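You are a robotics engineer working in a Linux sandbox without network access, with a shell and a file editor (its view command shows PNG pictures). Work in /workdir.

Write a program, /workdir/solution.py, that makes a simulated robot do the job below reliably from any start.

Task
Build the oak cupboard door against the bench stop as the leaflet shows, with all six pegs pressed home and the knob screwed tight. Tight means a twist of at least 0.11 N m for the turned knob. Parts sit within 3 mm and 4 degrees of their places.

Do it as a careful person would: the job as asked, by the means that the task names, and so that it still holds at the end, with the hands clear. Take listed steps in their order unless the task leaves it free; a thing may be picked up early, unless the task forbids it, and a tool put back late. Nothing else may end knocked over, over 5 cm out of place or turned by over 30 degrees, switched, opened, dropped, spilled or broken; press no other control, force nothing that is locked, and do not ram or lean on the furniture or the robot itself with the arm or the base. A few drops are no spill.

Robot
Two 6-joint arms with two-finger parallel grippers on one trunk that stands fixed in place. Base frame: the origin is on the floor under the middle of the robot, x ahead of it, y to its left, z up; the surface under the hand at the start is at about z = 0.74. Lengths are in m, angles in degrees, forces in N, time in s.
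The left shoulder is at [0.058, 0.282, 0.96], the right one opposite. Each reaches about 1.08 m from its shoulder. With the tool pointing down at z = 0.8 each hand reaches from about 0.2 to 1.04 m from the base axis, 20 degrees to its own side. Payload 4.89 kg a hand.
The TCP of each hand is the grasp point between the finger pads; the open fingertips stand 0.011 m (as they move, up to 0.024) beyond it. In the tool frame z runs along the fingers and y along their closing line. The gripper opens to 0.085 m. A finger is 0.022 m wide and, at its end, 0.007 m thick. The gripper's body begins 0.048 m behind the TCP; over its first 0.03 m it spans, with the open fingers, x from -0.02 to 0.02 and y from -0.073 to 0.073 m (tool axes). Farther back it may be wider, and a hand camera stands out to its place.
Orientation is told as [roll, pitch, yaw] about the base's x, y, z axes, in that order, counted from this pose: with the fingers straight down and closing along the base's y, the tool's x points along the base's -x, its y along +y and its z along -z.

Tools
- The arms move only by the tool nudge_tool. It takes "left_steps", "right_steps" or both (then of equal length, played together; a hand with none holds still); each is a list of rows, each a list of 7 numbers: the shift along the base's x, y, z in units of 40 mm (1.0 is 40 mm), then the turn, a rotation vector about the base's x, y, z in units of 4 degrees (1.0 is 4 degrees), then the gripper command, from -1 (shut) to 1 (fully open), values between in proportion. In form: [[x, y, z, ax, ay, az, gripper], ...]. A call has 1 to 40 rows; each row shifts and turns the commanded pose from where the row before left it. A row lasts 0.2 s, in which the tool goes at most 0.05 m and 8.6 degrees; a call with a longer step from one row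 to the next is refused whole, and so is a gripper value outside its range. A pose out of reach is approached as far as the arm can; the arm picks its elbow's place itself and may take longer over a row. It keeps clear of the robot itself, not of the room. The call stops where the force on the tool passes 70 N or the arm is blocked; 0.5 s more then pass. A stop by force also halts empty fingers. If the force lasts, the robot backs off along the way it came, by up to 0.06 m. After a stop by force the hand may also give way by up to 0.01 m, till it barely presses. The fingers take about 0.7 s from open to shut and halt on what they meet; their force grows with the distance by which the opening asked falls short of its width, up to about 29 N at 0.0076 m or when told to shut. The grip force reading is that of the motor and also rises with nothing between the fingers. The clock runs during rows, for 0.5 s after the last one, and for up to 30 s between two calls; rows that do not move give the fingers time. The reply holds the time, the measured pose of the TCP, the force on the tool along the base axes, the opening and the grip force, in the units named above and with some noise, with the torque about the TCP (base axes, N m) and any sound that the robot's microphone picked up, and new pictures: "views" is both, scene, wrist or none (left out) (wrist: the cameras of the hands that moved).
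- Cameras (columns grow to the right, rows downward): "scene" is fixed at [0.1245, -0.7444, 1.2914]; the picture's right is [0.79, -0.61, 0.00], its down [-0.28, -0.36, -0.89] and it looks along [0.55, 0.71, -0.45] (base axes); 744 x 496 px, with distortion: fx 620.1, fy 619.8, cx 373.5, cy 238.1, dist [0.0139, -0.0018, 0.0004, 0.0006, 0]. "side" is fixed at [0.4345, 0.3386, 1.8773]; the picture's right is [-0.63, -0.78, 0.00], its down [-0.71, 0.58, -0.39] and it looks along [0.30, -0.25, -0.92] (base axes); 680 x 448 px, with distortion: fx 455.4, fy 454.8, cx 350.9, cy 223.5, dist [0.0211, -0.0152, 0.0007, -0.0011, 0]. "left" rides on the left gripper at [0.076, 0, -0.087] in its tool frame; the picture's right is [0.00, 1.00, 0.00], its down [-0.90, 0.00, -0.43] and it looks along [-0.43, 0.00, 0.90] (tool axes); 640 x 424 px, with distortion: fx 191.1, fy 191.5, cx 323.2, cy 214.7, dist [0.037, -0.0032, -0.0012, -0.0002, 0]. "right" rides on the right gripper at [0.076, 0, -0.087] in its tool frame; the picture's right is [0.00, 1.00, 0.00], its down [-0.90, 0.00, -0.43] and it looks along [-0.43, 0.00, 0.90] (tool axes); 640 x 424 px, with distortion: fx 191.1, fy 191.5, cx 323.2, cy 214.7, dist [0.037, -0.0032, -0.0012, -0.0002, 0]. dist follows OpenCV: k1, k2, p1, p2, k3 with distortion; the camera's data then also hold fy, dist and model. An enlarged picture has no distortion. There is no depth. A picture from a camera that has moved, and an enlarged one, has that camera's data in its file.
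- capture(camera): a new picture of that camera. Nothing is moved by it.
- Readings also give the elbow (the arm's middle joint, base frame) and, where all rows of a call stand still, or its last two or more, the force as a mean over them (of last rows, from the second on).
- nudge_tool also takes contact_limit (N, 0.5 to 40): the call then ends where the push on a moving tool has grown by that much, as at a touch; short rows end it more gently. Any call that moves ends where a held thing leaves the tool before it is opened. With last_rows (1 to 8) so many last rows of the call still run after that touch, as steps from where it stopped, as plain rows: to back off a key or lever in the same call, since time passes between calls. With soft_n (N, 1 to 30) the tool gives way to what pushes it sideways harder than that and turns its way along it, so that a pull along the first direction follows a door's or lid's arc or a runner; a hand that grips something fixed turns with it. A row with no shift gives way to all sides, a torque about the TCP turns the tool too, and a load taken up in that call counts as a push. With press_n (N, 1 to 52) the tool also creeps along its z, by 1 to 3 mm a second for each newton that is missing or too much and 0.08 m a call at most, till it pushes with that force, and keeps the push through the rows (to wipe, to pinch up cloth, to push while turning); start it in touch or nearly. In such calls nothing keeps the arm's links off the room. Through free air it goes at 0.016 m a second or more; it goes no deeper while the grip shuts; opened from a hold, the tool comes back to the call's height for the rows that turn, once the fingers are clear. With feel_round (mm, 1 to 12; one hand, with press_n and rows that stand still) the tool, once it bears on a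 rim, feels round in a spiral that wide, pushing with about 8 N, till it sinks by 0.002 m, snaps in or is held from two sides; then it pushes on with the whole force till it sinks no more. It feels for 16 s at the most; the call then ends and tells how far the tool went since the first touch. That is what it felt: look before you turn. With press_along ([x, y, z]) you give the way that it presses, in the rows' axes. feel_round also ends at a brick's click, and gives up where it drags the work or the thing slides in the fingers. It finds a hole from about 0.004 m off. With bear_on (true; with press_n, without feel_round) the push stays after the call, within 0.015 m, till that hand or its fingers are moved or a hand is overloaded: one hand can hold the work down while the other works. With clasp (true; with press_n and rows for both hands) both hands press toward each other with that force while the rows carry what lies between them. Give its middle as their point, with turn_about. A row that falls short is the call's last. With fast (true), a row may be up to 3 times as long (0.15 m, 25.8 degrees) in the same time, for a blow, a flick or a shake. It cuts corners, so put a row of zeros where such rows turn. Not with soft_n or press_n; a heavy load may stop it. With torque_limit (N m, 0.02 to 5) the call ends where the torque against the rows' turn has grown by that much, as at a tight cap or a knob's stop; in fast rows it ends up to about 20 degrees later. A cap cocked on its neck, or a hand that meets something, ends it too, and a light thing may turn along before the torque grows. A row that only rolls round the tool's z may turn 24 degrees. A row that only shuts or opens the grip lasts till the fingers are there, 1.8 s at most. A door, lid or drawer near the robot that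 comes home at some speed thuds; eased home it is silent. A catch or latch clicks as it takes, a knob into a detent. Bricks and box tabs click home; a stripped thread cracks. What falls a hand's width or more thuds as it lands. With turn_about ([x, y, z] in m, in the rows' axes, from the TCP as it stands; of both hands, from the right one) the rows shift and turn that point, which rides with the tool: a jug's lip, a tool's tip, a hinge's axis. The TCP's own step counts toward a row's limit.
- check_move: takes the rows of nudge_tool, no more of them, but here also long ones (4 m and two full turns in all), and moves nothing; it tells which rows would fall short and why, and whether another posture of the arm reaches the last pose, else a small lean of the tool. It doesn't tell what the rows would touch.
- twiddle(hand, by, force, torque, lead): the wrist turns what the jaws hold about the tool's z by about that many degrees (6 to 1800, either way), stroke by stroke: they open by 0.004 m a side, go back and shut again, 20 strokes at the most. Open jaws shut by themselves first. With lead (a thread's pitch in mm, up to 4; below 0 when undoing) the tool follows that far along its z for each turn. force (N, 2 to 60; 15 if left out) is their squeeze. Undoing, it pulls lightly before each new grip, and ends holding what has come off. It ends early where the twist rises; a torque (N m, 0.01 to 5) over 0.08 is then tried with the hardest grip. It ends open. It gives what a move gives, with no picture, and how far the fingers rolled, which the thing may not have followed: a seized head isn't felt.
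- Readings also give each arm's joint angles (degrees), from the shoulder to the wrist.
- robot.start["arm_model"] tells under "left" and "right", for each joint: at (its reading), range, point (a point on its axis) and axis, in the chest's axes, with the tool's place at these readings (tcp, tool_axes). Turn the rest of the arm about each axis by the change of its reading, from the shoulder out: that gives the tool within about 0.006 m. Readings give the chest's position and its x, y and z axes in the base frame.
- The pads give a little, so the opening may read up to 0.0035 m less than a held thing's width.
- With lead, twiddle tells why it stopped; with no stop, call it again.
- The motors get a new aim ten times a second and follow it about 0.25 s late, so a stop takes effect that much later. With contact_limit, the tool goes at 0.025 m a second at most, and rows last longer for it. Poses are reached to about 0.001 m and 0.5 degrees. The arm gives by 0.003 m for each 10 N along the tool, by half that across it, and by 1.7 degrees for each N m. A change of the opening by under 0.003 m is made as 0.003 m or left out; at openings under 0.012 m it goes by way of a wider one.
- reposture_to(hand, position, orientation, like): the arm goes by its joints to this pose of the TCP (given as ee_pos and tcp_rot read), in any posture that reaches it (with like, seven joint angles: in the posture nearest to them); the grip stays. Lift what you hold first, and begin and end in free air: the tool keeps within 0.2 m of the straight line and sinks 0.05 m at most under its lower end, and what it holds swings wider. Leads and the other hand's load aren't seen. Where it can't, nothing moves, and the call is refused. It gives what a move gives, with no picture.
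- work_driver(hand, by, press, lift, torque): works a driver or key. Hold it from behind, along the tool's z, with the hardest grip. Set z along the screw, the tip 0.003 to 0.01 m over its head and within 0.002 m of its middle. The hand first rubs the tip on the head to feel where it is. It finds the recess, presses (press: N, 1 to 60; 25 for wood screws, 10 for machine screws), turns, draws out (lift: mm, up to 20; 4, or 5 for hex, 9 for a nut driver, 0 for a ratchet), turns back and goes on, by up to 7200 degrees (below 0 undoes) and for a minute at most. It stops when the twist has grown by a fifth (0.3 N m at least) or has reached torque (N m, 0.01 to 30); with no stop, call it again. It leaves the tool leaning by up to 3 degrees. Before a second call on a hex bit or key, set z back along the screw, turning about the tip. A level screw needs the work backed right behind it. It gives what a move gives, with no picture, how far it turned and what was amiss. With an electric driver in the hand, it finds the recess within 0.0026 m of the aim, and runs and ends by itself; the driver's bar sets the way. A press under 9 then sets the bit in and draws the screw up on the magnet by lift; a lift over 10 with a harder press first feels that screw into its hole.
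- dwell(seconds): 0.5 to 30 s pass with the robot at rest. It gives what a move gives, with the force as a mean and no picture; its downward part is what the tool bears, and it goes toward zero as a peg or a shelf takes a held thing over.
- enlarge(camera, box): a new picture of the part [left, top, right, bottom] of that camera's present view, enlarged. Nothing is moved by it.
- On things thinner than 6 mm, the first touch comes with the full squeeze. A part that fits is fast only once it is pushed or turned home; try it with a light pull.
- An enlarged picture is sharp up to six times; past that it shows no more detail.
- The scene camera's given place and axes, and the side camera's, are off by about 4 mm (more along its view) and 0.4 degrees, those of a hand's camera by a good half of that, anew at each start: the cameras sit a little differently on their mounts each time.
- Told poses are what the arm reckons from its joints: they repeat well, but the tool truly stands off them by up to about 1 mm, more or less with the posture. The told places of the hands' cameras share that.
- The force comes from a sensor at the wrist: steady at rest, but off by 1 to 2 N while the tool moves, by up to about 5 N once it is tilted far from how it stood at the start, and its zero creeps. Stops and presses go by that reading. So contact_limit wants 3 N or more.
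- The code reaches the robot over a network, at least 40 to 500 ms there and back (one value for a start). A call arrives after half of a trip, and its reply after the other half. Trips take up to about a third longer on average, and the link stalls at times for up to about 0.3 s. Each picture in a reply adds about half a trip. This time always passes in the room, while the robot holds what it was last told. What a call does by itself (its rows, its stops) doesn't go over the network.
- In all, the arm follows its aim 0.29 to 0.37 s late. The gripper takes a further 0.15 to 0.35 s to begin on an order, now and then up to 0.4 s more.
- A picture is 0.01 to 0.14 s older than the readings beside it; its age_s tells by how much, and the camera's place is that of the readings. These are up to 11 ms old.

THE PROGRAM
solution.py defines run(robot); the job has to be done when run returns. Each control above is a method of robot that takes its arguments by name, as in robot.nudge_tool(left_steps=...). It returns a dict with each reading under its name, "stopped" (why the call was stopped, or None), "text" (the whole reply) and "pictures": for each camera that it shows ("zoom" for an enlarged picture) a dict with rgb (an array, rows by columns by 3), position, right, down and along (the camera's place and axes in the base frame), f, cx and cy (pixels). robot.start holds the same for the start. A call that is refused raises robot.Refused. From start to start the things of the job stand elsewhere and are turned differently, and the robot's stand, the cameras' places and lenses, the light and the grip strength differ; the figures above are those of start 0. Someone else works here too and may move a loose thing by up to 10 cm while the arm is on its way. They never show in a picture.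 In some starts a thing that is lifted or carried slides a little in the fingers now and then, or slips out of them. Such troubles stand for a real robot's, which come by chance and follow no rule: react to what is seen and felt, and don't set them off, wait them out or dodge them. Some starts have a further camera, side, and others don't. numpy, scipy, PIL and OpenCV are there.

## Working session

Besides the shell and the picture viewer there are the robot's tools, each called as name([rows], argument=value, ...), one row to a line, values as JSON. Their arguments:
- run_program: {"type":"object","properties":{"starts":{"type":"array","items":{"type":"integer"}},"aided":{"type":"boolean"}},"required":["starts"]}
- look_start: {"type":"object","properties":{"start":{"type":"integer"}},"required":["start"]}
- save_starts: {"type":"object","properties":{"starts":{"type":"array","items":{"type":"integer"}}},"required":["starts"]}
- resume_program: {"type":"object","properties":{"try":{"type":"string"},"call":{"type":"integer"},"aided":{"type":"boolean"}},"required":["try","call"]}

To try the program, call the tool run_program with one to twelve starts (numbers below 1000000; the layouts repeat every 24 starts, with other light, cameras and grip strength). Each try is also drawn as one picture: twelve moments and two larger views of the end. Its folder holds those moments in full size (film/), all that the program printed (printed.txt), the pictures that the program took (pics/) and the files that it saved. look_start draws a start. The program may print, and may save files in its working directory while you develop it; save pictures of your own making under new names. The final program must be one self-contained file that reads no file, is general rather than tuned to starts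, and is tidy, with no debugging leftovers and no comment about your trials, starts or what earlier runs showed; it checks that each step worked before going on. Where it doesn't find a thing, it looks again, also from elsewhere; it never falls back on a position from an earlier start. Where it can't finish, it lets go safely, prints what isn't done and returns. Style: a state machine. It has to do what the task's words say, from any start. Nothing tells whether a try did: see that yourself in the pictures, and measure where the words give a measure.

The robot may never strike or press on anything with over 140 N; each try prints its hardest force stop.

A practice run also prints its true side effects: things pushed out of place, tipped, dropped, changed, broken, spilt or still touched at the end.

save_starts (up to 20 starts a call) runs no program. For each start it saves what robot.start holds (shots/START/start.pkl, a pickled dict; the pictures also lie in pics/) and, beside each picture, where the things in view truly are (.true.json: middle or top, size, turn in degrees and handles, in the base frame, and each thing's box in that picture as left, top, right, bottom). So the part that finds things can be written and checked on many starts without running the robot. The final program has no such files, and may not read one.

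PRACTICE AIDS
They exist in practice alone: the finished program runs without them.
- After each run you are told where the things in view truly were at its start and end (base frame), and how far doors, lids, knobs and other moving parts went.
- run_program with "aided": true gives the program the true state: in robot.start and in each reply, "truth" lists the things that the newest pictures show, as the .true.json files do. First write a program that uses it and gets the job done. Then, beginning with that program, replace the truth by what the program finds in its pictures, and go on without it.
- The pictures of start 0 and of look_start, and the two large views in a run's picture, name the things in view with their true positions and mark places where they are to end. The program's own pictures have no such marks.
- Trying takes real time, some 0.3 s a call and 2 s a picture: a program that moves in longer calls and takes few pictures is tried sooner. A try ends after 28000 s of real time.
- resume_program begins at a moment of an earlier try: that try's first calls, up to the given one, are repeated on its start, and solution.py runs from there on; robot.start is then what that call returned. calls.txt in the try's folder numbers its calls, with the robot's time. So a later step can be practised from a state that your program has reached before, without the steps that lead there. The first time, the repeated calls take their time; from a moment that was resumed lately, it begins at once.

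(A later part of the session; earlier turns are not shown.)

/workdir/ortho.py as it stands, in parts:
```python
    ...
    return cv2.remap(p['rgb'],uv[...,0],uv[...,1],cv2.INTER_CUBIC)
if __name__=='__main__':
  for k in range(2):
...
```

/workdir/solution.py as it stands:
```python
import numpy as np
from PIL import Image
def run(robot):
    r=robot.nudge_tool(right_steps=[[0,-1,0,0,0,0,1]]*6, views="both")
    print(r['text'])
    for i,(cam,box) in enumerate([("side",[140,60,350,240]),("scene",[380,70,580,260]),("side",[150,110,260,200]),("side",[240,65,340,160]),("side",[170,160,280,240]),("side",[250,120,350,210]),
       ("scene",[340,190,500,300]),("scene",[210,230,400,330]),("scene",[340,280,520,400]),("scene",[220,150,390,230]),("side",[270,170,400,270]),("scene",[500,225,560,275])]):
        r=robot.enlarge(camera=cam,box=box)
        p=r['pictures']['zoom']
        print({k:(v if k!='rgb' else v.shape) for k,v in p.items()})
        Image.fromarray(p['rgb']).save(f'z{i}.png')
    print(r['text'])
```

View /tmp/or0.jpg

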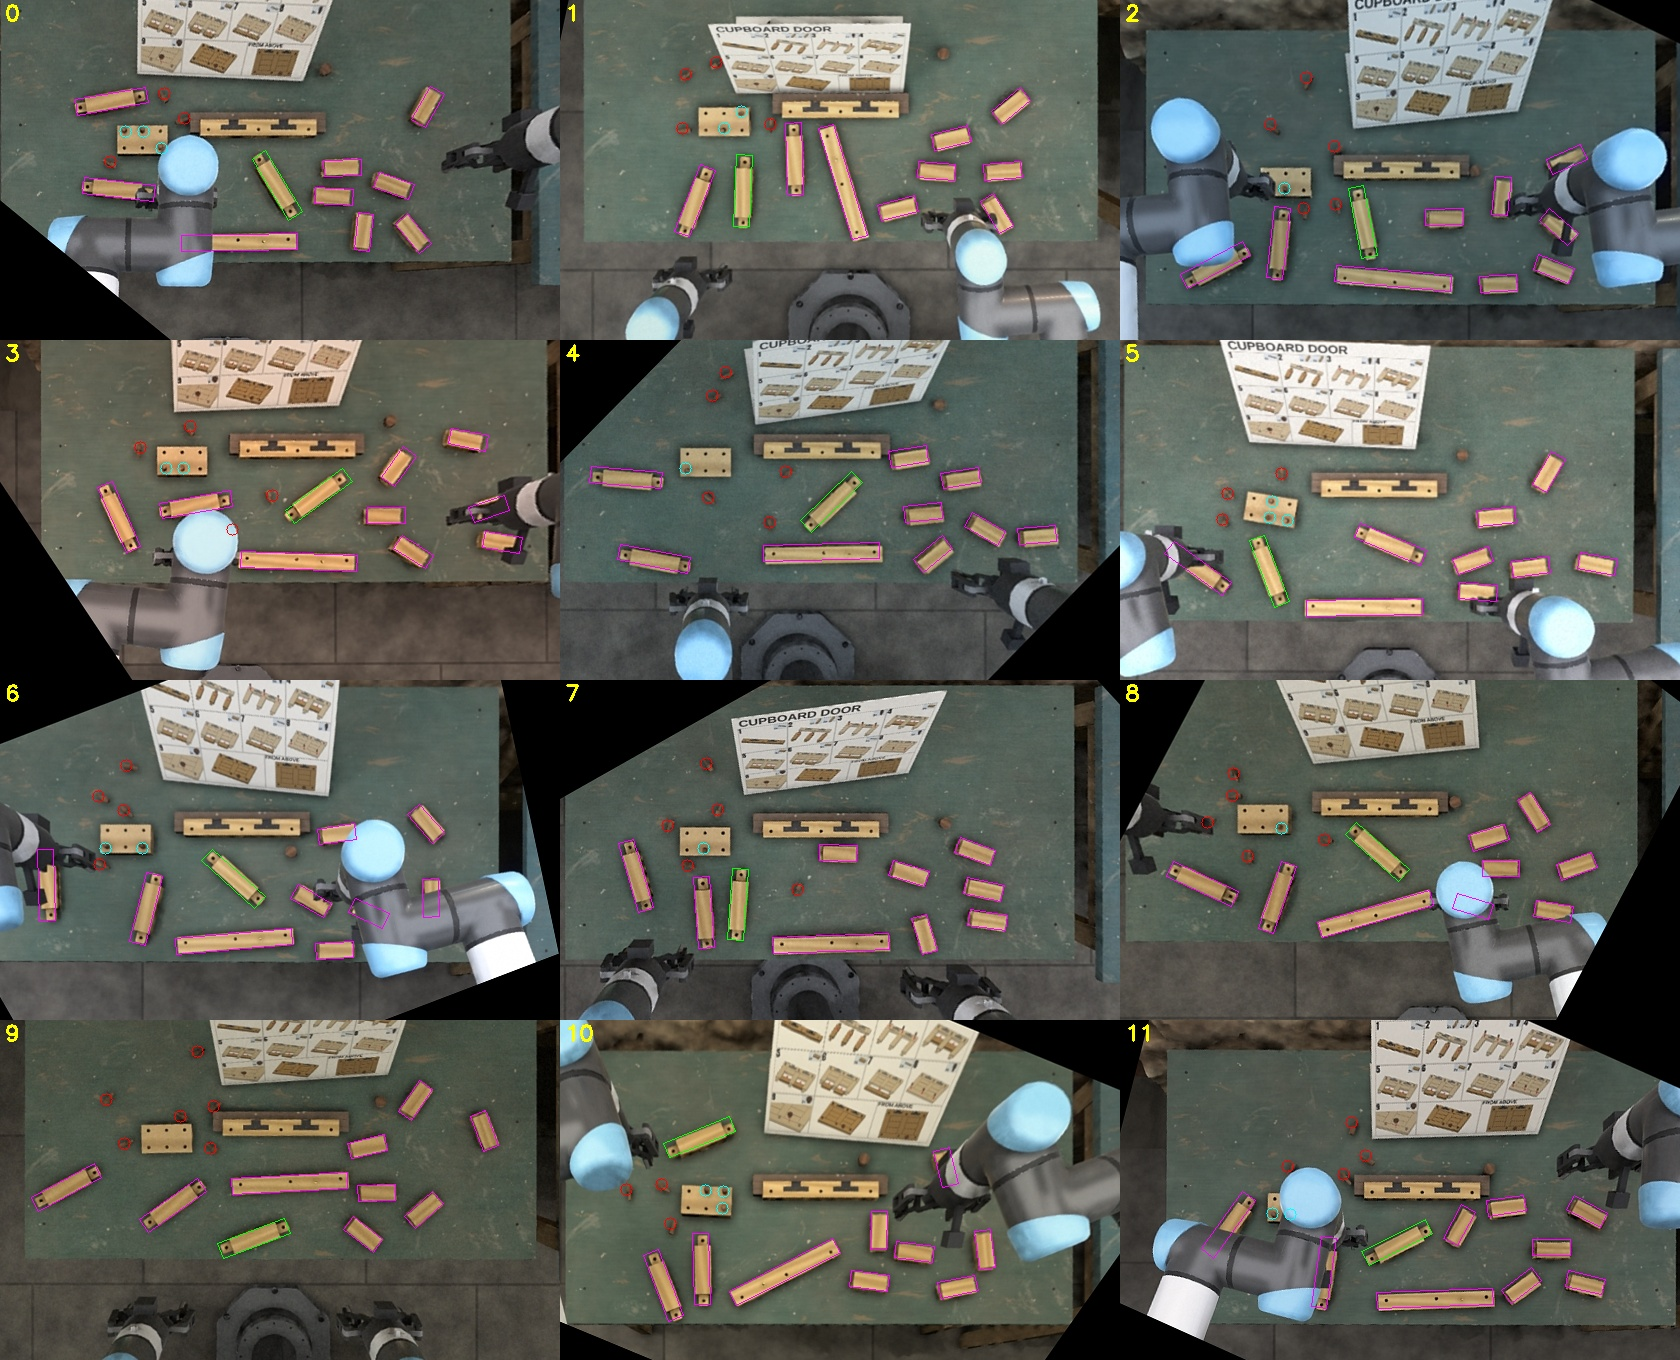

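View /tmp/or1.jpg

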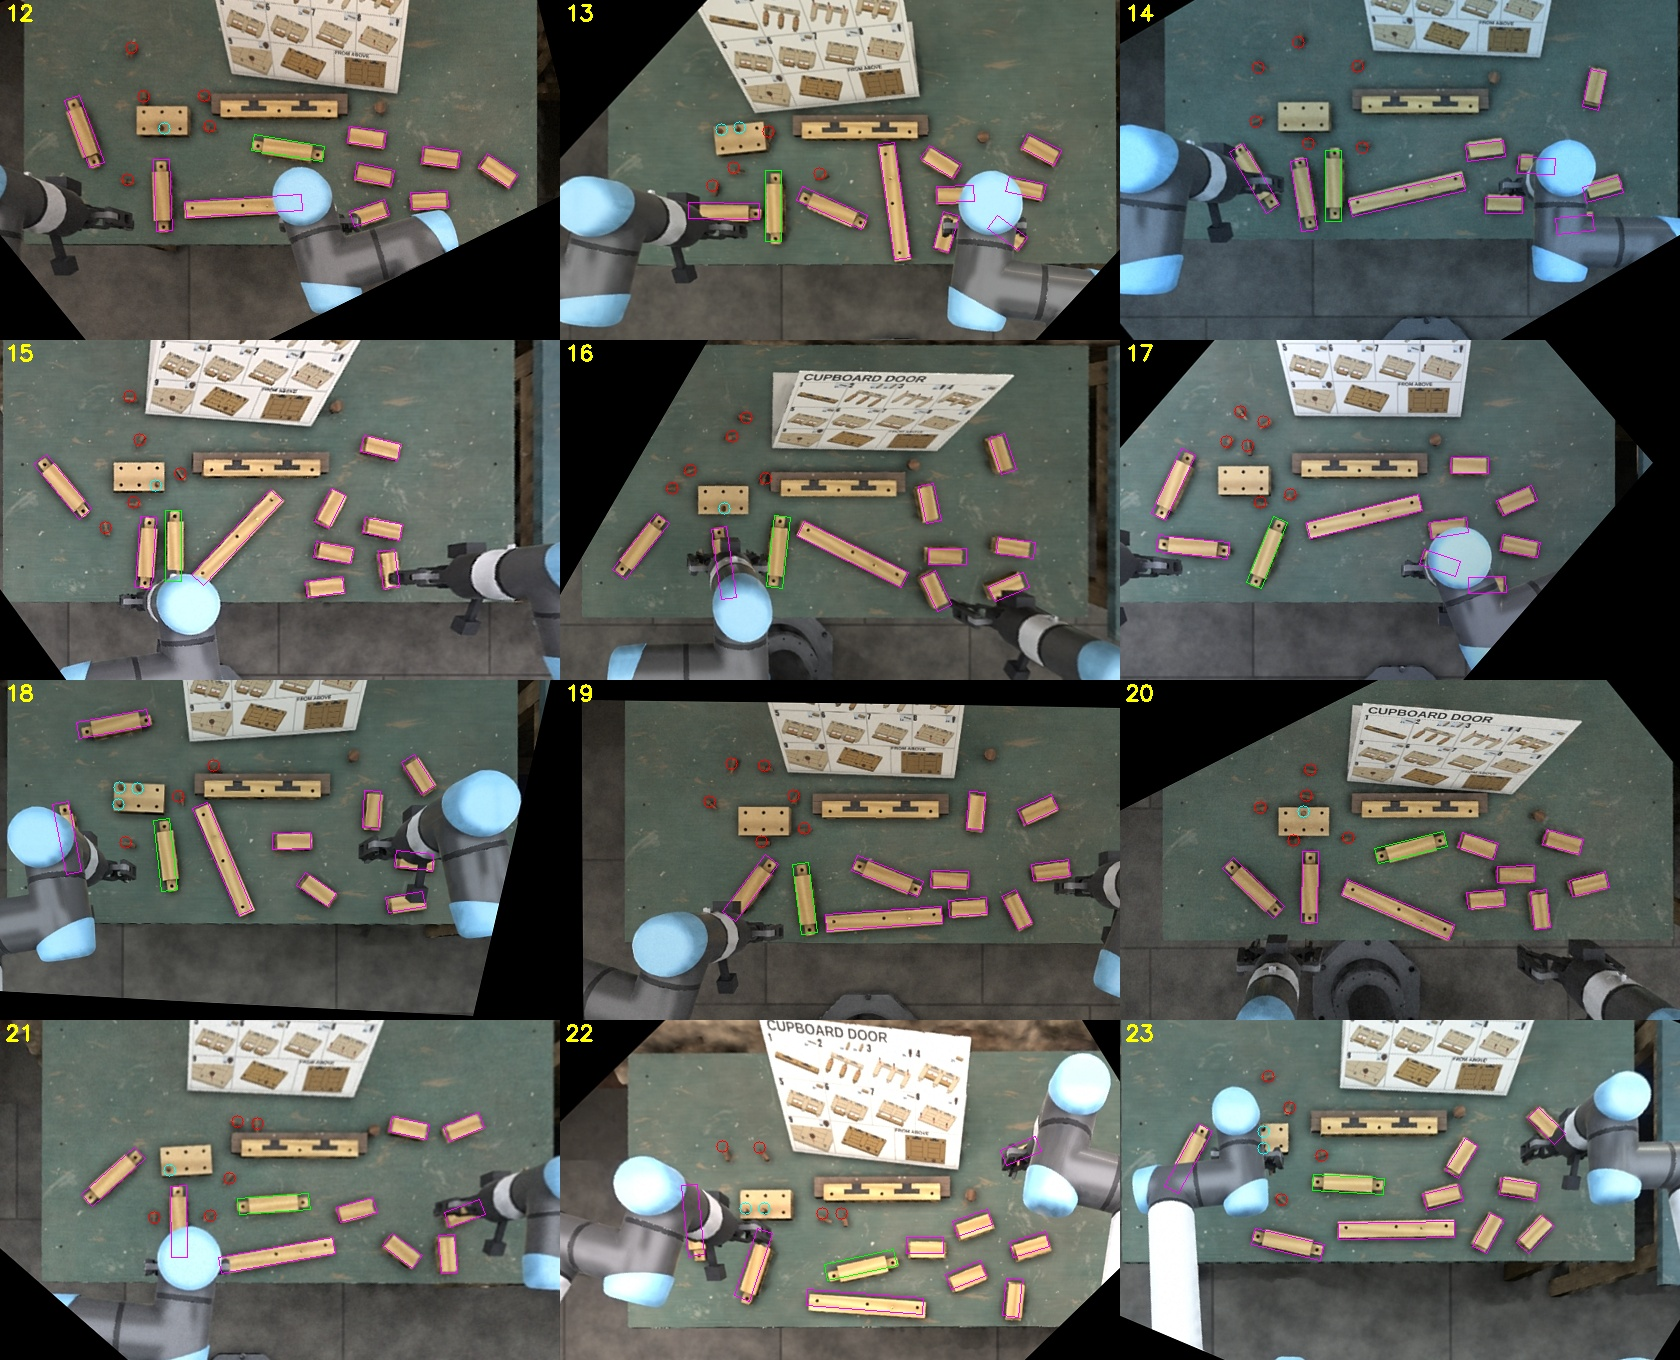

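```bash
mkdir -p /workdir/dev; cd /workdir/dev; cat > lib0.py <<'EOF'
import numpy as np, cv2, pickle, time
from scipy.spatial.transform import Rotation as Rot
R0=np.diag([-1.,1,-1])
def rpy2R(r): return Rot.from_euler('xyz',r,degrees=True).as_matrix()@R0
def proj(p,P):
    d=np.asarray(P,float)-p['position']
    x=d@p['right'];y=d@p['down'];z=d@p['along']
    z=np.where(z>1e-3,z,1e-3)
    x=x/z;y=y/z
    if p.get('dist') is not None:
        k1,k2,p1,p2,k3=p['dist']; r2=x*x+y*y
        s=1+k1*r2+k2*r2*r2
        x,y=x*s+2*p1*x*y+p2*(r2+2*x*x),y*s+p1*(r2+2*y*y)+2*p2*x*y
    return np.stack([p['f']*x+p['cx'],p.get('fy',p['f'])*y+p['cy']],-1)
class X:
    def __init__(s,robot):
        s.robot=robot; s.r=robot.start; s.grip={'left':1,'right':1}; s.log=[]
        s.intr={h:robot.start['pictures'][h] for h in ('left','right')} if 'left' in robot.start.get('pictures',{}) else None
    def pose(s,h): return np.array(s.r[h+'_ee_pos']),rpy2R(s.r[h+'_tcp_rot'])
    def go(s,h,p,rpy=None,grip=None,step=0.04,still=1,**kw):
        p0,Ra=s.pose(h); Rb=Ra if rpy is None else (rpy2R(rpy) if np.ndim(rpy)==1 else rpy)
        d=np.array(p)-p0; w=Rot.from_matrix(Rb@Ra.T).as_rotvec(degrees=True)
        if grip is not None: s.grip[h]=grip
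        n=int(max(1,np.ceil(np.linalg.norm(d)/step),np.ceil(np.linalg.norm(w)/8)))
        rows=[[*map(float,d/n/0.04),*map(float,w/n/4),s.grip[h]]]*n+[[0]*6+[s.grip[h]]]*still
        t=time.time()
        s.r=s.robot.nudge_tool(**{h+'_steps':rows},views='none',**kw)
        print('go',h,np.round(p,4),'->',s.r[h+'_ee_pos'],s.r[h+'_tcp_rot'],'F',s.r[h+'_wrist_force'],'T',s.r[h+'_ft_torque'],'gap',s.r[h+'_finger_gap'],s.r[h+'_gripper_force'],'stop',s.r['stopped'],'t',s.r['time'],'real %.1f'%(time.time()-t))
        return s.r
    def cam(s,h):
        p,R=s.pose(h)
        return dict(position=p+R@[0.076,0,-0.087],right=R@[0,1,0],down=R@[-0.9026,0,-0.4305],along=R@[-0.4305,0,0.9026],f=191.1,cx=323.2,cy=214.7,fy=191.5,dist=[0.037,-0.0032,-0.0012,-0.0002,0])
    def zoom(s,h,P,k,name):
        u,v=proj(s.cam(h),P); w=320/k; hh=212/k
        u=np.clip(u,w,640-w); v=np.clip(v,hh,424-hh)
        t=time.time()
        r=s.robot.enlarge(camera=h,box=[int(u-w),int(v-hh),int(u+w),int(v+hh)])
        p=r['pictures']['zoom']; p['tcp']=s.pose(h); p['box']=[int(u-w),int(v-hh),int(u+w),int(v+hh)]
        pickle.dump(p,open(name+'.pkl','wb')); cv2.imwrite(name+'.png',p['rgb'][...,::-1])
        print('zoom',name,p['f'],p['cx'],p['cy'],p['box'],[k for k in r if k!='pictures'],'real %.1f'%(time.time()-t))
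        return p
    def cap(s,h,name):
        t=time.time()
        r=s.robot.capture(camera=h); p=r['pictures'][h]
        if h in('left','right'): p['tcp']=s.pose(h)
        pickle.dump(p,open(name+'.pkl','wb')); cv2.imwrite(name+'.png',p['rgb'][...,::-1])
        print('cap',name,[k for k in r if k!='pictures'],'real %.1f'%(time.time()-t))
        return p
EOF
cat > e1.py <<'EOF'
def run(robot):
    x=X(robot)
    x.go('right',[0.6,-0.45,1.0])
    def look(h,P,name,ks=(3,),dz=0.13,dx=0,dy=0,rpy=(0,0,0)):
        R=rpy2R(rpy)
        c=np.array([P[0]+dx,P[1]+dy,P[2]+dz+0.087]); 
        x.go(h,c-R@[0.076,0,-0.087],rpy,still=3)
        for k in ks: x.zoom(h,P,k,f'{name}_{k}')
    look('left',[0.83,0.045,0.76],'hs',(2,6),dx=-0.1,dz=0.1)
    x.zoom('left',[0.81,0.17,0.75],6,'hs_l')
    x.zoom('left',[1.0,0.12,0.85],2,'leaf')
    look('left',[0.686,0.007,0.76],'mr',(2,),dz=0.08)
    look('left',[0.544,0.102,0.76],'cs',(1.5,6),dz=0.08)
    look('left',[0.544,0.102,0.75],'cso',(2,6),dz=0.08,dx=0.12,rpy=(0,25,0))
    look('left',[0.676,0.403,0.76],'er',(2,),dz=0.08,rpy=(0,0,0))
    x.zoom('left',[0.676,0.33,0.755],6,'er_t')
    look('left',[0.745,0.424,0.747],'peg',(6,),dz=0.08)
    look('left',[0.80,0.34,0.76],'rack',(3,),dz=0.08)
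    x.cap('left','full')
    x.go('left',[0.6,0.4,1.0])
    look('right',[0.658,-0.135,0.76],'bd',(4,),dz=0.08)
    x.zoom('right',[0.685,-0.285,0.755],6,'bd2')
    look('right',[0.97,-0.11,0.76],'knob',(6,),dz=0.1,dx=-0.2)
    x.go('right',[0.7,-0.3,0.9],grip=-1,still=6)
    x.cap('right','closed')
    x.zoom('scene',[0,0,0],6,'x') if 0 else None
EOF
cat lib0.py e1.py > ../solution.py
```

```text
(no output)
```

run_program(starts=[0])

```text
start 0: the program ran to its end; ended at 47 s after 30 calls; force stops 0; side effects: none; picture: runs/004_start0/film.png
truly, at the start (base frame, m): closing stile middle [0.544, 0.102, 0.755], turned 91.0 degrees; end rail middle [0.676, 0.403, 0.75], turned -6.0 degrees; middle rail middle [0.686, 0.007, 0.75], turned -59.0 degrees; end rail middle [0.897, 0.421, 0.75], turned 10.0 degrees; tongued board middle [0.57, -0.21, 0.75], turned 174.0 degrees; tongued board middle [0.566, -0.334, 0.75], turned -141.0 degrees; tongued board middle [0.658, -0.135, 0.75], turned 87.0 degrees; tongued board middle [0.685, -0.285, 0.75], turned -110.0 degrees; tongued board middle [0.73, -0.157, 0.75], turned -87.0 degrees; tongued board middle [0.883, -0.37, 0.75], turned -29.0 degrees; joint peg middle [0.745, 0.424, 0.747], turned 65.0 degrees; joint peg middle [0.853, 0.239, 0.747], turned -71.0 degrees; joint peg middle [0.779, 0.295, 0.762], turned -90.0 degrees; joint peg middle [0.821, 0.385, 0.762], turned -90.0 degrees; joint peg middle [0.821, 0.34, 0.762], turned -90.0 degrees; joint peg middle [0.915, 0.289, 0.747], turned 35.0 degrees
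truly, at the end (base frame, m): closing stile middle [0.544, 0.102, 0.755], turned 91.0 degrees; end rail middle [0.676, 0.403, 0.75], turned -6.0 degrees; middle rail middle [0.686, 0.007, 0.75], turned -59.0 degrees; end rail middle [0.897, 0.421, 0.75], turned 10.0 degrees; tongued board middle [0.57, -0.21, 0.75], turned 174.0 degrees; tongued board middle [0.566, -0.334, 0.75], turned -141.0 degrees; tongued board middle [0.658, -0.135, 0.75], turned 87.0 degrees; tongued board middle [0.685, -0.285, 0.75], turned -110.0 degrees; tongued board middle [0.73, -0.157, 0.75], turned -87.0 degrees; tongued board middle [0.883, -0.37, 0.75], turned -29.0 degrees; joint peg middle [0.745, 0.424, 0.747], turned 65.0 degrees; joint peg middle [0.853, 0.239, 0.747], turned -71.0 degrees; joint peg middle [0.779, 0.295, 0.762], turned -90.0 degrees; joint peg middle [0.821, 0.385, 0.762], turned -90.0 degrees; joint peg middle [0.821, 0.34, 0.762], turned -90.0 degrees; joint peg middle [0.915, 0.289, 0.747], turned 35.0 degrees
its own'] real 0.8
go left [0.6961 0.102  0.806 ] -> [0.6968, 0.1018, 0.8061] [-0.2, 25.0, -0.4] F [-0.3, 1.0, -0.1] T [-0.15, -0.09, 0.06] gap 0.0851 0.0 stop None t 18.3 real 1.5
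zoom cso_2 391.0 322.1 420.1 [162, 0, 482, 212] ['stopped', 'text', '2.05 times; it has an f, cx and cy of its own'] real 0.9
zoom cso_6 1171.6 327.0 1071.2 [269, 35, 375, 106] ['stopped', 'text', '6.13 times; it has an f, cx and cy of its own'] real 0.7
go left [0.752 0.403 0.84 ] -> [0.7517, 0.4028, 0.8399] [-0.1, 0.2, 0.0] F [0.1, -0.1, 0.6] T [0.02, 0.0, -0.01] gap 0.0851 0.1 stop None t 23.2 real 2.0
zoom er_2 391.0 320.1 391.2 [163, 17, 483, 229] ['stopped', 'text', '2.05 times; it has an f, cx and cy of its own'] real 0.7
zoom er_t 1171.2 866.7 766.5 [179, 87, 285, 157] ['stopped', 'text', '6.13 times; it has an f, cx and cy of its own'] real 0.9
go left [0.821 0.424 0.827] -> [0.8209, 0.4239, 0.8268] [0.0, -0.2, 0.0] F [0.5, -1.0, 0.1] T [0.14, 0.06, 0.01] gap 0.0851 0.0 stop None t 26.8 real 1.3
zoom peg_6 1151.0 324.1 763.3 [269, 86, 376, 157] ['stopped', 'text', '6.02 times; it has an f, cx and cy of its own'] real 0.7
go left [0.876 0.34  0.84 ] -> [0.8754, 0.3399, 0.84] [0.1, -0.1, 0.0] F [0.0, -0.1, -0.9] T [0.01, 0.0, 0.0] gap 0.0851 0.1 stop None t 29.8 real 1.4
zoom rack_3 580.8 321.9 483.8 [216, 52, 429, 193] ['stopped', 'text', '3.04 times; it has an f, cx and cy of its own'] real 0.9
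cap full ['stopped', 'text', 'taken'] real 0.9
go left [0.6 0.4 1. ] -> [0.6006, 0.3999, 1.0] [0.1, -0.2, 0.0] F [0.5, 0.4, -0.5] T [-0.07, 0.05, 0.0] gap 0.0851 0.0 stop None t 34.4 real 2.1
go right [ 0.734 -0.135  0.84 ] -> [0.7338, -0.1354, 0.8395] [0.0, 0.0, 0.0] F [0.0, 0.8, 0.0] T [-0.09, 0.0, -0.02] gap 0.0851 0.0 stop None t 38.1 real 2.1
zoom bd_4 770.7 320.5 577.1 [243, 69, 403, 175] ['stopped', 'text', '4.03 times; it has an f, cx and cy of its own'] real 1.1
zoom bd2 1155.5 1355.7 557.3 [92, 120, 199, 191] ['stopped', 'text', '6.05 times; it has an f, cx and cy of its own'] real 0.9
go right [ 0.846 -0.11   0.86 ] -> [0.8462, -0.1095, 0.8605] [0.0, 0.0, 0.0] F [0.4, 0.9, -0.1] T [-0.14, 0.06, -0.01] gap 0.0851 0.1 stop None t 41.9 real 1.5
zoom knob_6 1147.6 324.1 -233.9 [269, 254, 376, 325] ['stopped', 'text', '6.01 times; it has an f, cx and cy of its own'] real 0.8
go right [ 0.7 -0.3  0.9] -> [0.6998, -0.2997, 0.8994] [-0.3, 0.0, 0.1] F [0.5, 1.1, -0.1] T [-0.15, 0.07, -0.01] gap 0.0 23.0 stop None t 46.3 real 2.4
cap closed ['stopped', 'text', 'taken'] real 1.2
```

```bash
cd /workdir; cat > dev/mont.py <<'EOF'
import sys,cv2,numpy as np
out=sys.argv[1]; cols=int(sys.argv[2]); fs=sys.argv[3:]
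ims=[cv2.imread(f) for f in fs]
H=max(i.shape[0] for i in ims);W=max(i.shape[1] for i in ims)
rows=(len(ims)+cols-1)//cols
M=np.zeros((rows*H,cols*W,3),np.uint8)
for k,(i,f) in enumerate(zip(ims,fs)):
    cv2.putText(i,f.split('/')[-1][:-4],(4,16),0,0.55,(0,255,255),1)
    M[k//cols*H:k//cols*H+i.shape[0],k%cols*W:k%cols*W+i.shape[1]]=i
cv2.imwrite(out,M)
EOF
cd runs/004_start0; python3 ../../dev/mont.py /tmp/m1.jpg 2 hs_2.png hs_6.png hs_l.png leaf.png mr_2.png cs_1.5.png; python3 ../../dev/mont.py /tmp/m2.jpg 2 cs_6.png cso_2.png cso_6.png er_2.png er_t.png peg_6.png;  python3 ../../dev/mont.py /tmp/m3.jpg 2 rack_3.png full.png bd_4.png bd2.png knob_6.png closed.png
```

```text
(no output)
```

View /tmp/m1.jpg

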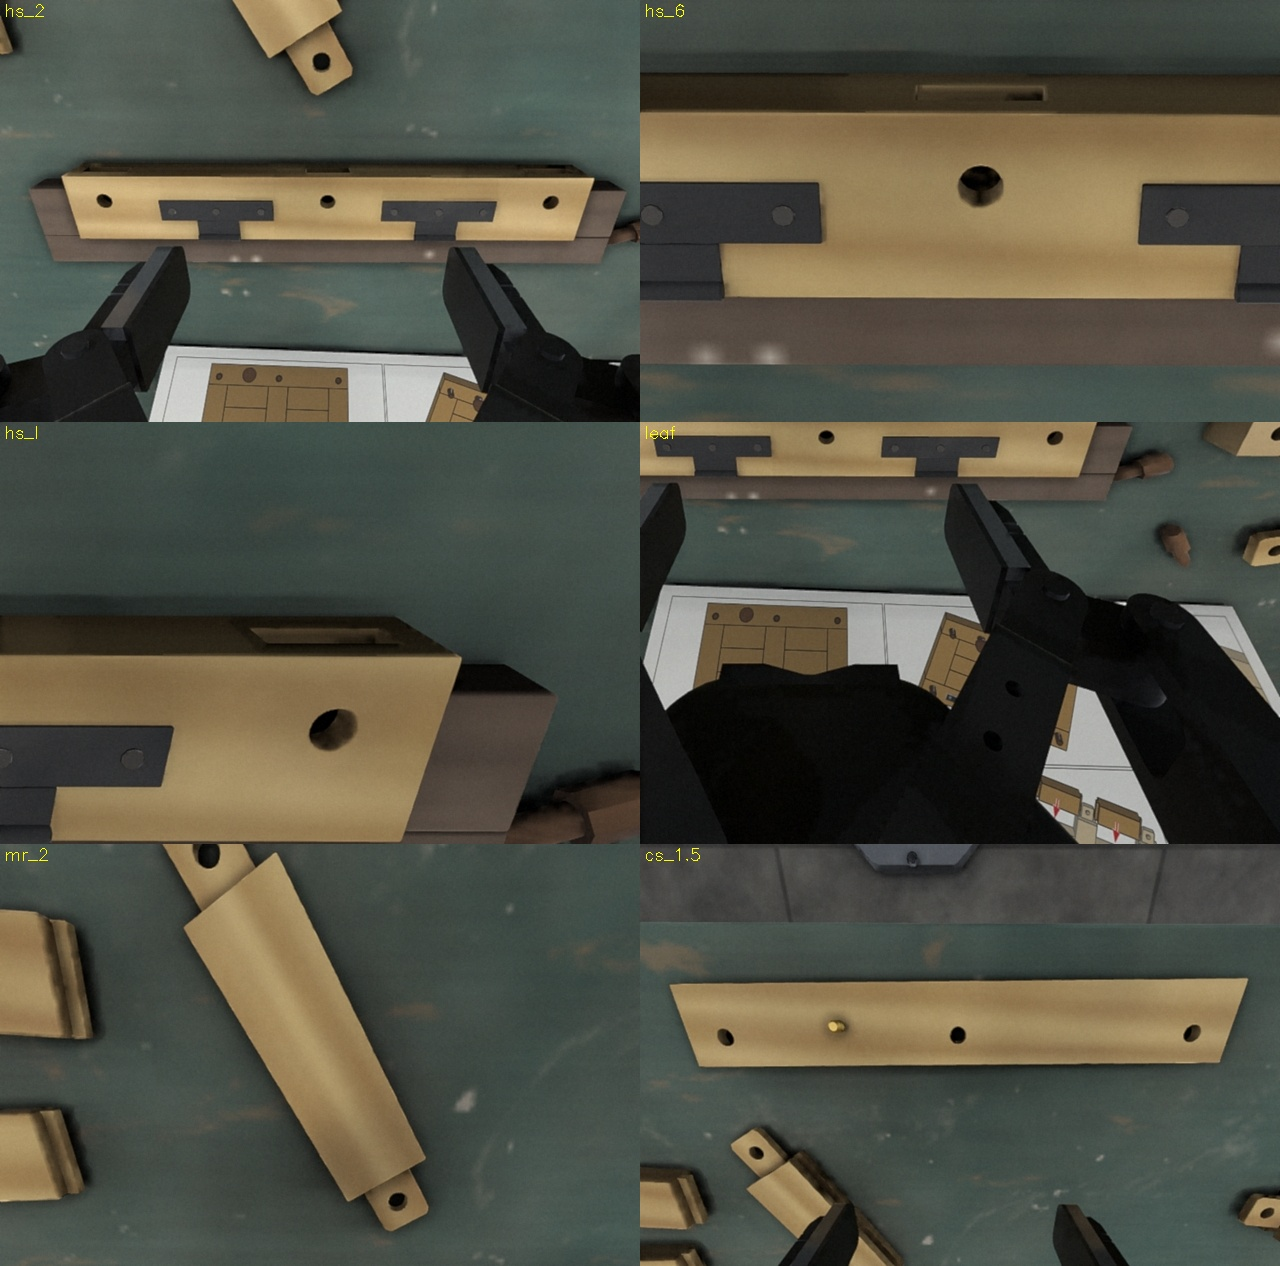

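View /tmp/m2.jpg

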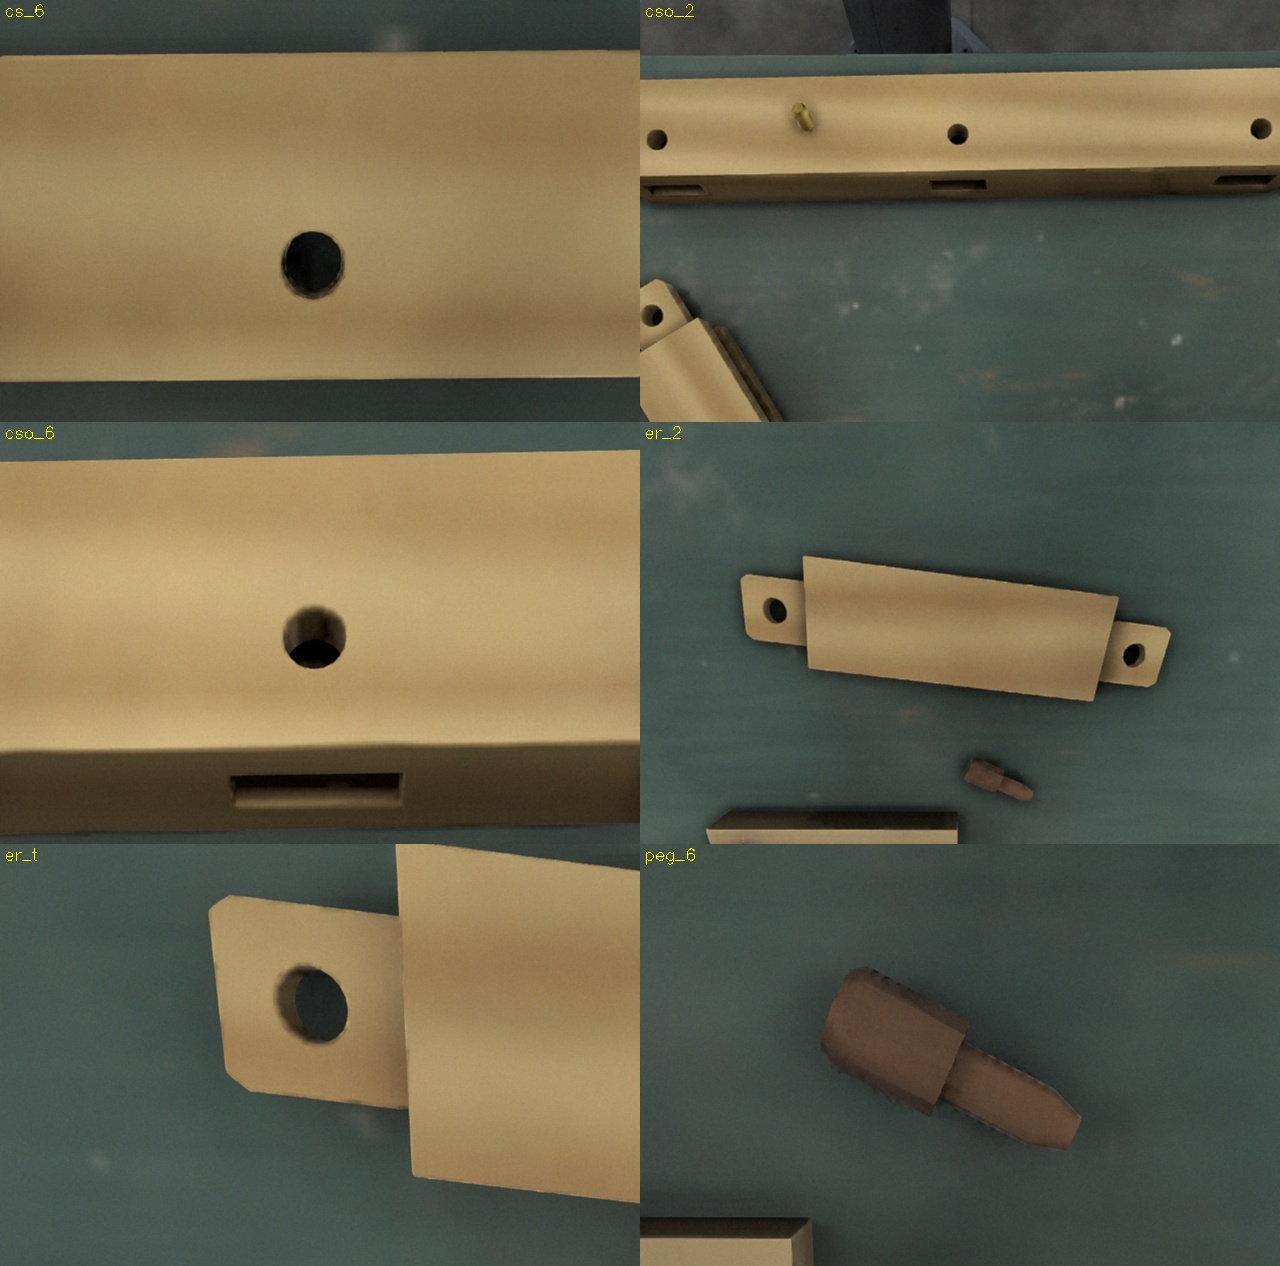

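View /tmp/m3.jpg

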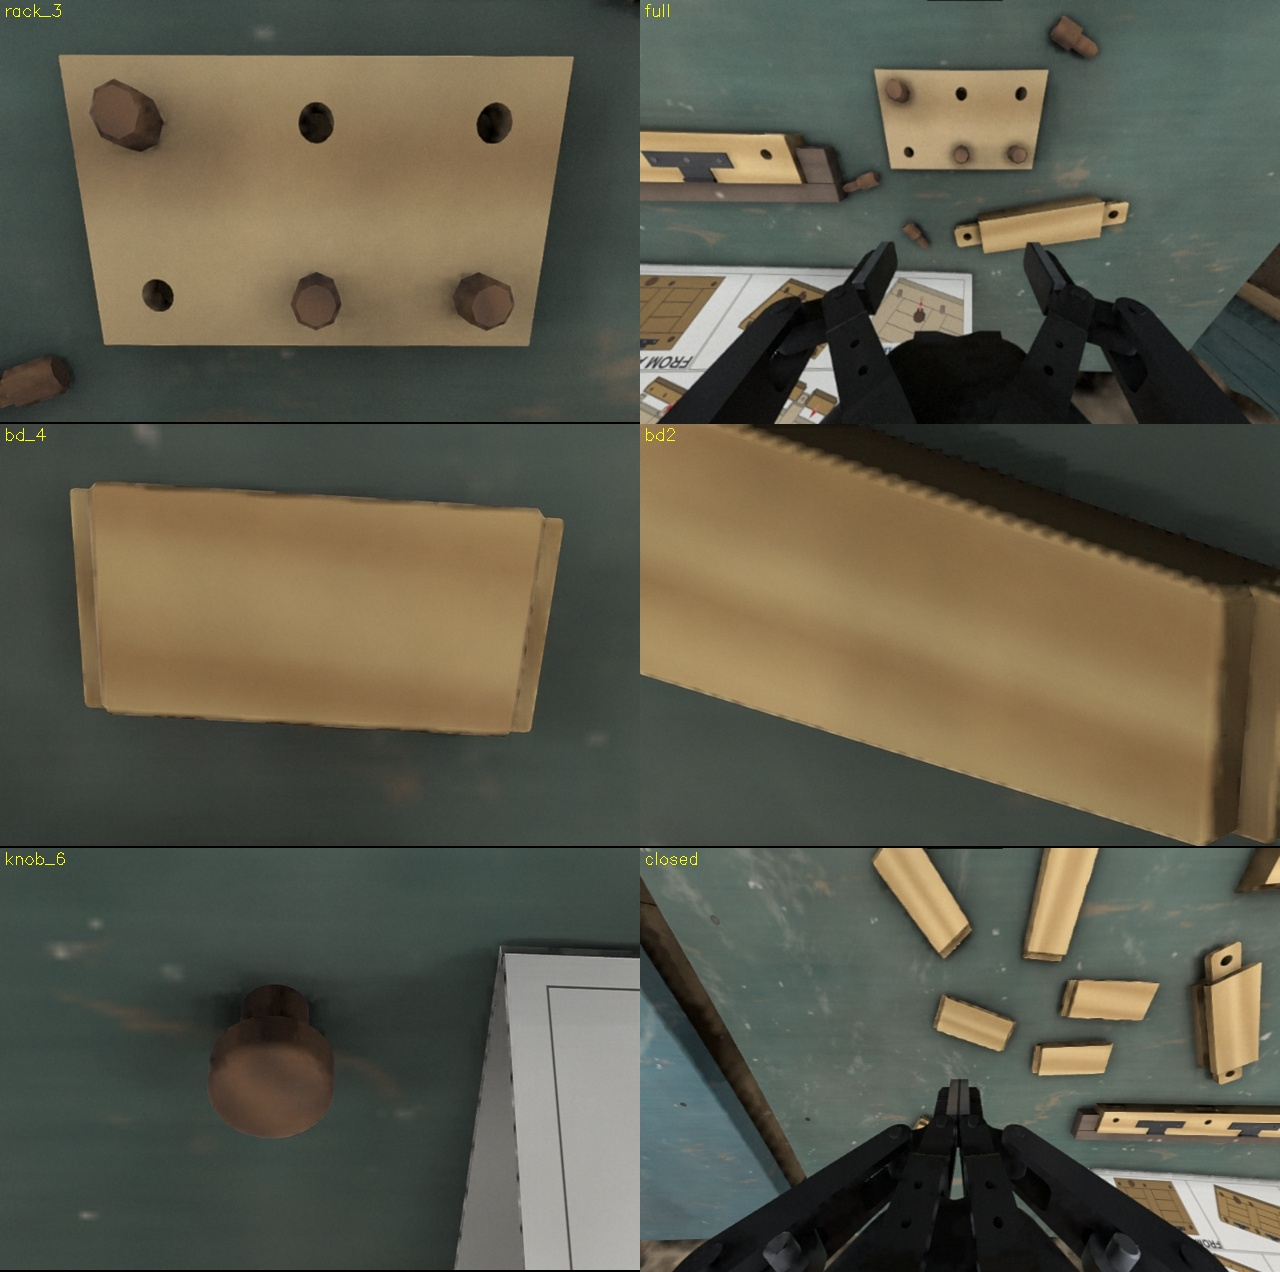

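```bash
cd /workdir/dev; cat > meas.py <<'EOF'
import pickle,sys,numpy as np,cv2
from lib0 import *
def orth(p,c,yaw,hx,hy,z,res):
    # image: columns along part axis u (yaw), rows along -v
    a=np.radians(yaw);u=np.array([np.cos(a),np.sin(a),0]);v=np.array([-np.sin(a),np.cos(a),0])
    U,V=np.meshgrid(np.arange(-hx,hx,res),np.arange(hy,-hy,-res))
    P=np.array([c[0],c[1],z])+U[...,None]*u+V[...,None]*v
    uv=proj(p,P).astype(np.float32)
    return cv2.remap(p['rgb'],uv[...,0],uv[...,1],cv2.INTER_CUBIC)
def grid(o,hx,hy,res,st=0.01):
    o=o.copy()
    for k in range(-30,31):
        x=int(round((hx+k*st)/res)); y=int(round((hy-k*st)/res))
        if 0<=x<o.shape[1]: o[::4,x]=(255,0,0) if k==0 else (255,255,255); cv2.putText(o,str(int(round(k*st*1000))),(x+1,10),0,0.35,(255,255,0),1)
        if 0<=y<o.shape[0]: o[y,::4]=(255,0,0) if k==0 else (255,255,255); cv2.putText(o,str(int(round(k*st*1000))),(0,y-1),0,0.35,(255,255,0),1)
    return o
def back(p,uv,z):
    d=p['along']+p['right']*(uv[0]-p['cx'])/p['f']+p['down']*(uv[1]-p['cy'])/p['f']
    return p['position']+d*(z-p['position'][2])/d[2]
if __name__=='__main__':
    D='../runs/004_start0/'
    L=lambda n:pickle.load(open(D+n+'.pkl','rb'))
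    out=[]
    for n,c,yaw,hx,hy,z,res in [('cs_1.5',(0.544,0.102),91,0.16,0.03,0.761,0.0002),('hs_2',(0.835,0.05),90,0.19,0.04,0.761,0.000238),('er_2',(0.676,0.403),84,0.1,0.028,0.761,0.000125),('er_2',(0.676,0.403),84,0.1,0.028,0.7545,0.000125)]:
        out.append(grid(orth(L(n),c,yaw,hx,hy,z,res),hx,hy,res)[:,:1596])
    cv2.imwrite('/tmp/a.jpg',np.vstack(out)[...,::-1])
    p=L('peg_6')
    for z in (0.7465,):
        for name,uv in dict(headend=(843,1008),shoulder=(952,1066),tip=(1074,1133),h1=(968,1020),h2=(932,1113),s1=(1050,1088),s2=(1025,1141),t1=(1081,1118),t2=(1067,1149)).items():
            print(name,np.round(back(p,(uv[0]-640,uv[1]-844),z)*1000,1))
    p=L('bd_4')
    for z,uvs in ((0.761,[(93,484),(541,509),(510,733),(104,710)]),(0.7535,[(70,489),(564,519),(532,731),(85,707)])):
        Q=np.array([back(p,(u,v-424),z)*1000 for u,v in uvs]);print(np.round(Q,1),np.round(np.linalg.norm(Q-np.roll(Q,1,0),axis=1),1))
    p=L('rack_3')
    for z in (0.761,0.762,0.764):
        Q=np.array([back(p,uv,z)*1000 for uv in [(59,55),(574,57),(529,346),(104,344)]]);print(np.round(Q,1),np.round(np.linalg.norm(Q-np.roll(Q,1,0),axis=1),1))
        Q=np.array([back(p,uv,z)*1000 for uv in [(316,122),(494,122),(158,295)]]);print(np.round(Q,1))
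EOF
python3 meas.py
```

```text
headend [739.9 408.9 746.5]
shoulder [746.6 422.8 746.5]
tip [754.7 439.2 746.5]
h1 [741.3 424.9 746.5]
h2 [752.3 420.2 746.5]
s1 [749.2 435.8 746.5]
s2 [755.7 432.6 746.5]
t1 [752.9 440.  746.5]
t2 [756.7 438.3 746.5]
[[ 633.  -176.5  761. ]
 [ 636.8  -95.1  761. ]
 [ 675.7  -96.7  761. ]
 [ 671.4 -179.2  761. ]] [38.4 81.5 38.9 82.6]
[[ 632.7 -182.9  753.5]
 [ 637.5  -88.7  753.5]
 [ 676.2  -90.3  753.5]
 [ 671.4 -185.1  753.5]] [38.8 94.3 38.7 95. ]
[[768.6 279.4 761. ]
 [768.8 399.4 761. ]
 [835.9 399.3 761. ]
 [835.5 279.1 761. ]] [ 66.9 120.   67.1 120.2]
[[781.8 339.2 761. ]
 [781.8 382.4 761. ]
 [822.2 296.  761. ]]
[[768.8 279.8 762. ]
 [769.  399.  762. ]
 [835.7 399.  762. ]
 [835.3 279.5 762. ]] [ 66.5 119.2  66.7 119.5]
[[782.  339.2 762. ]
 [781.9 382.1 762. ]
 [822.1 296.3 762. ]]
[[769.2 280.5 764. ]
 [769.4 398.3 764. ]
 [835.3 398.3 764. ]
 [834.9 280.2 764. ]] [ 65.7 117.8  65.9 118. ]
[[782.2 339.2 764. ]
 [782.1 381.6 764. ]
 [821.8 296.8 764. ]]
```

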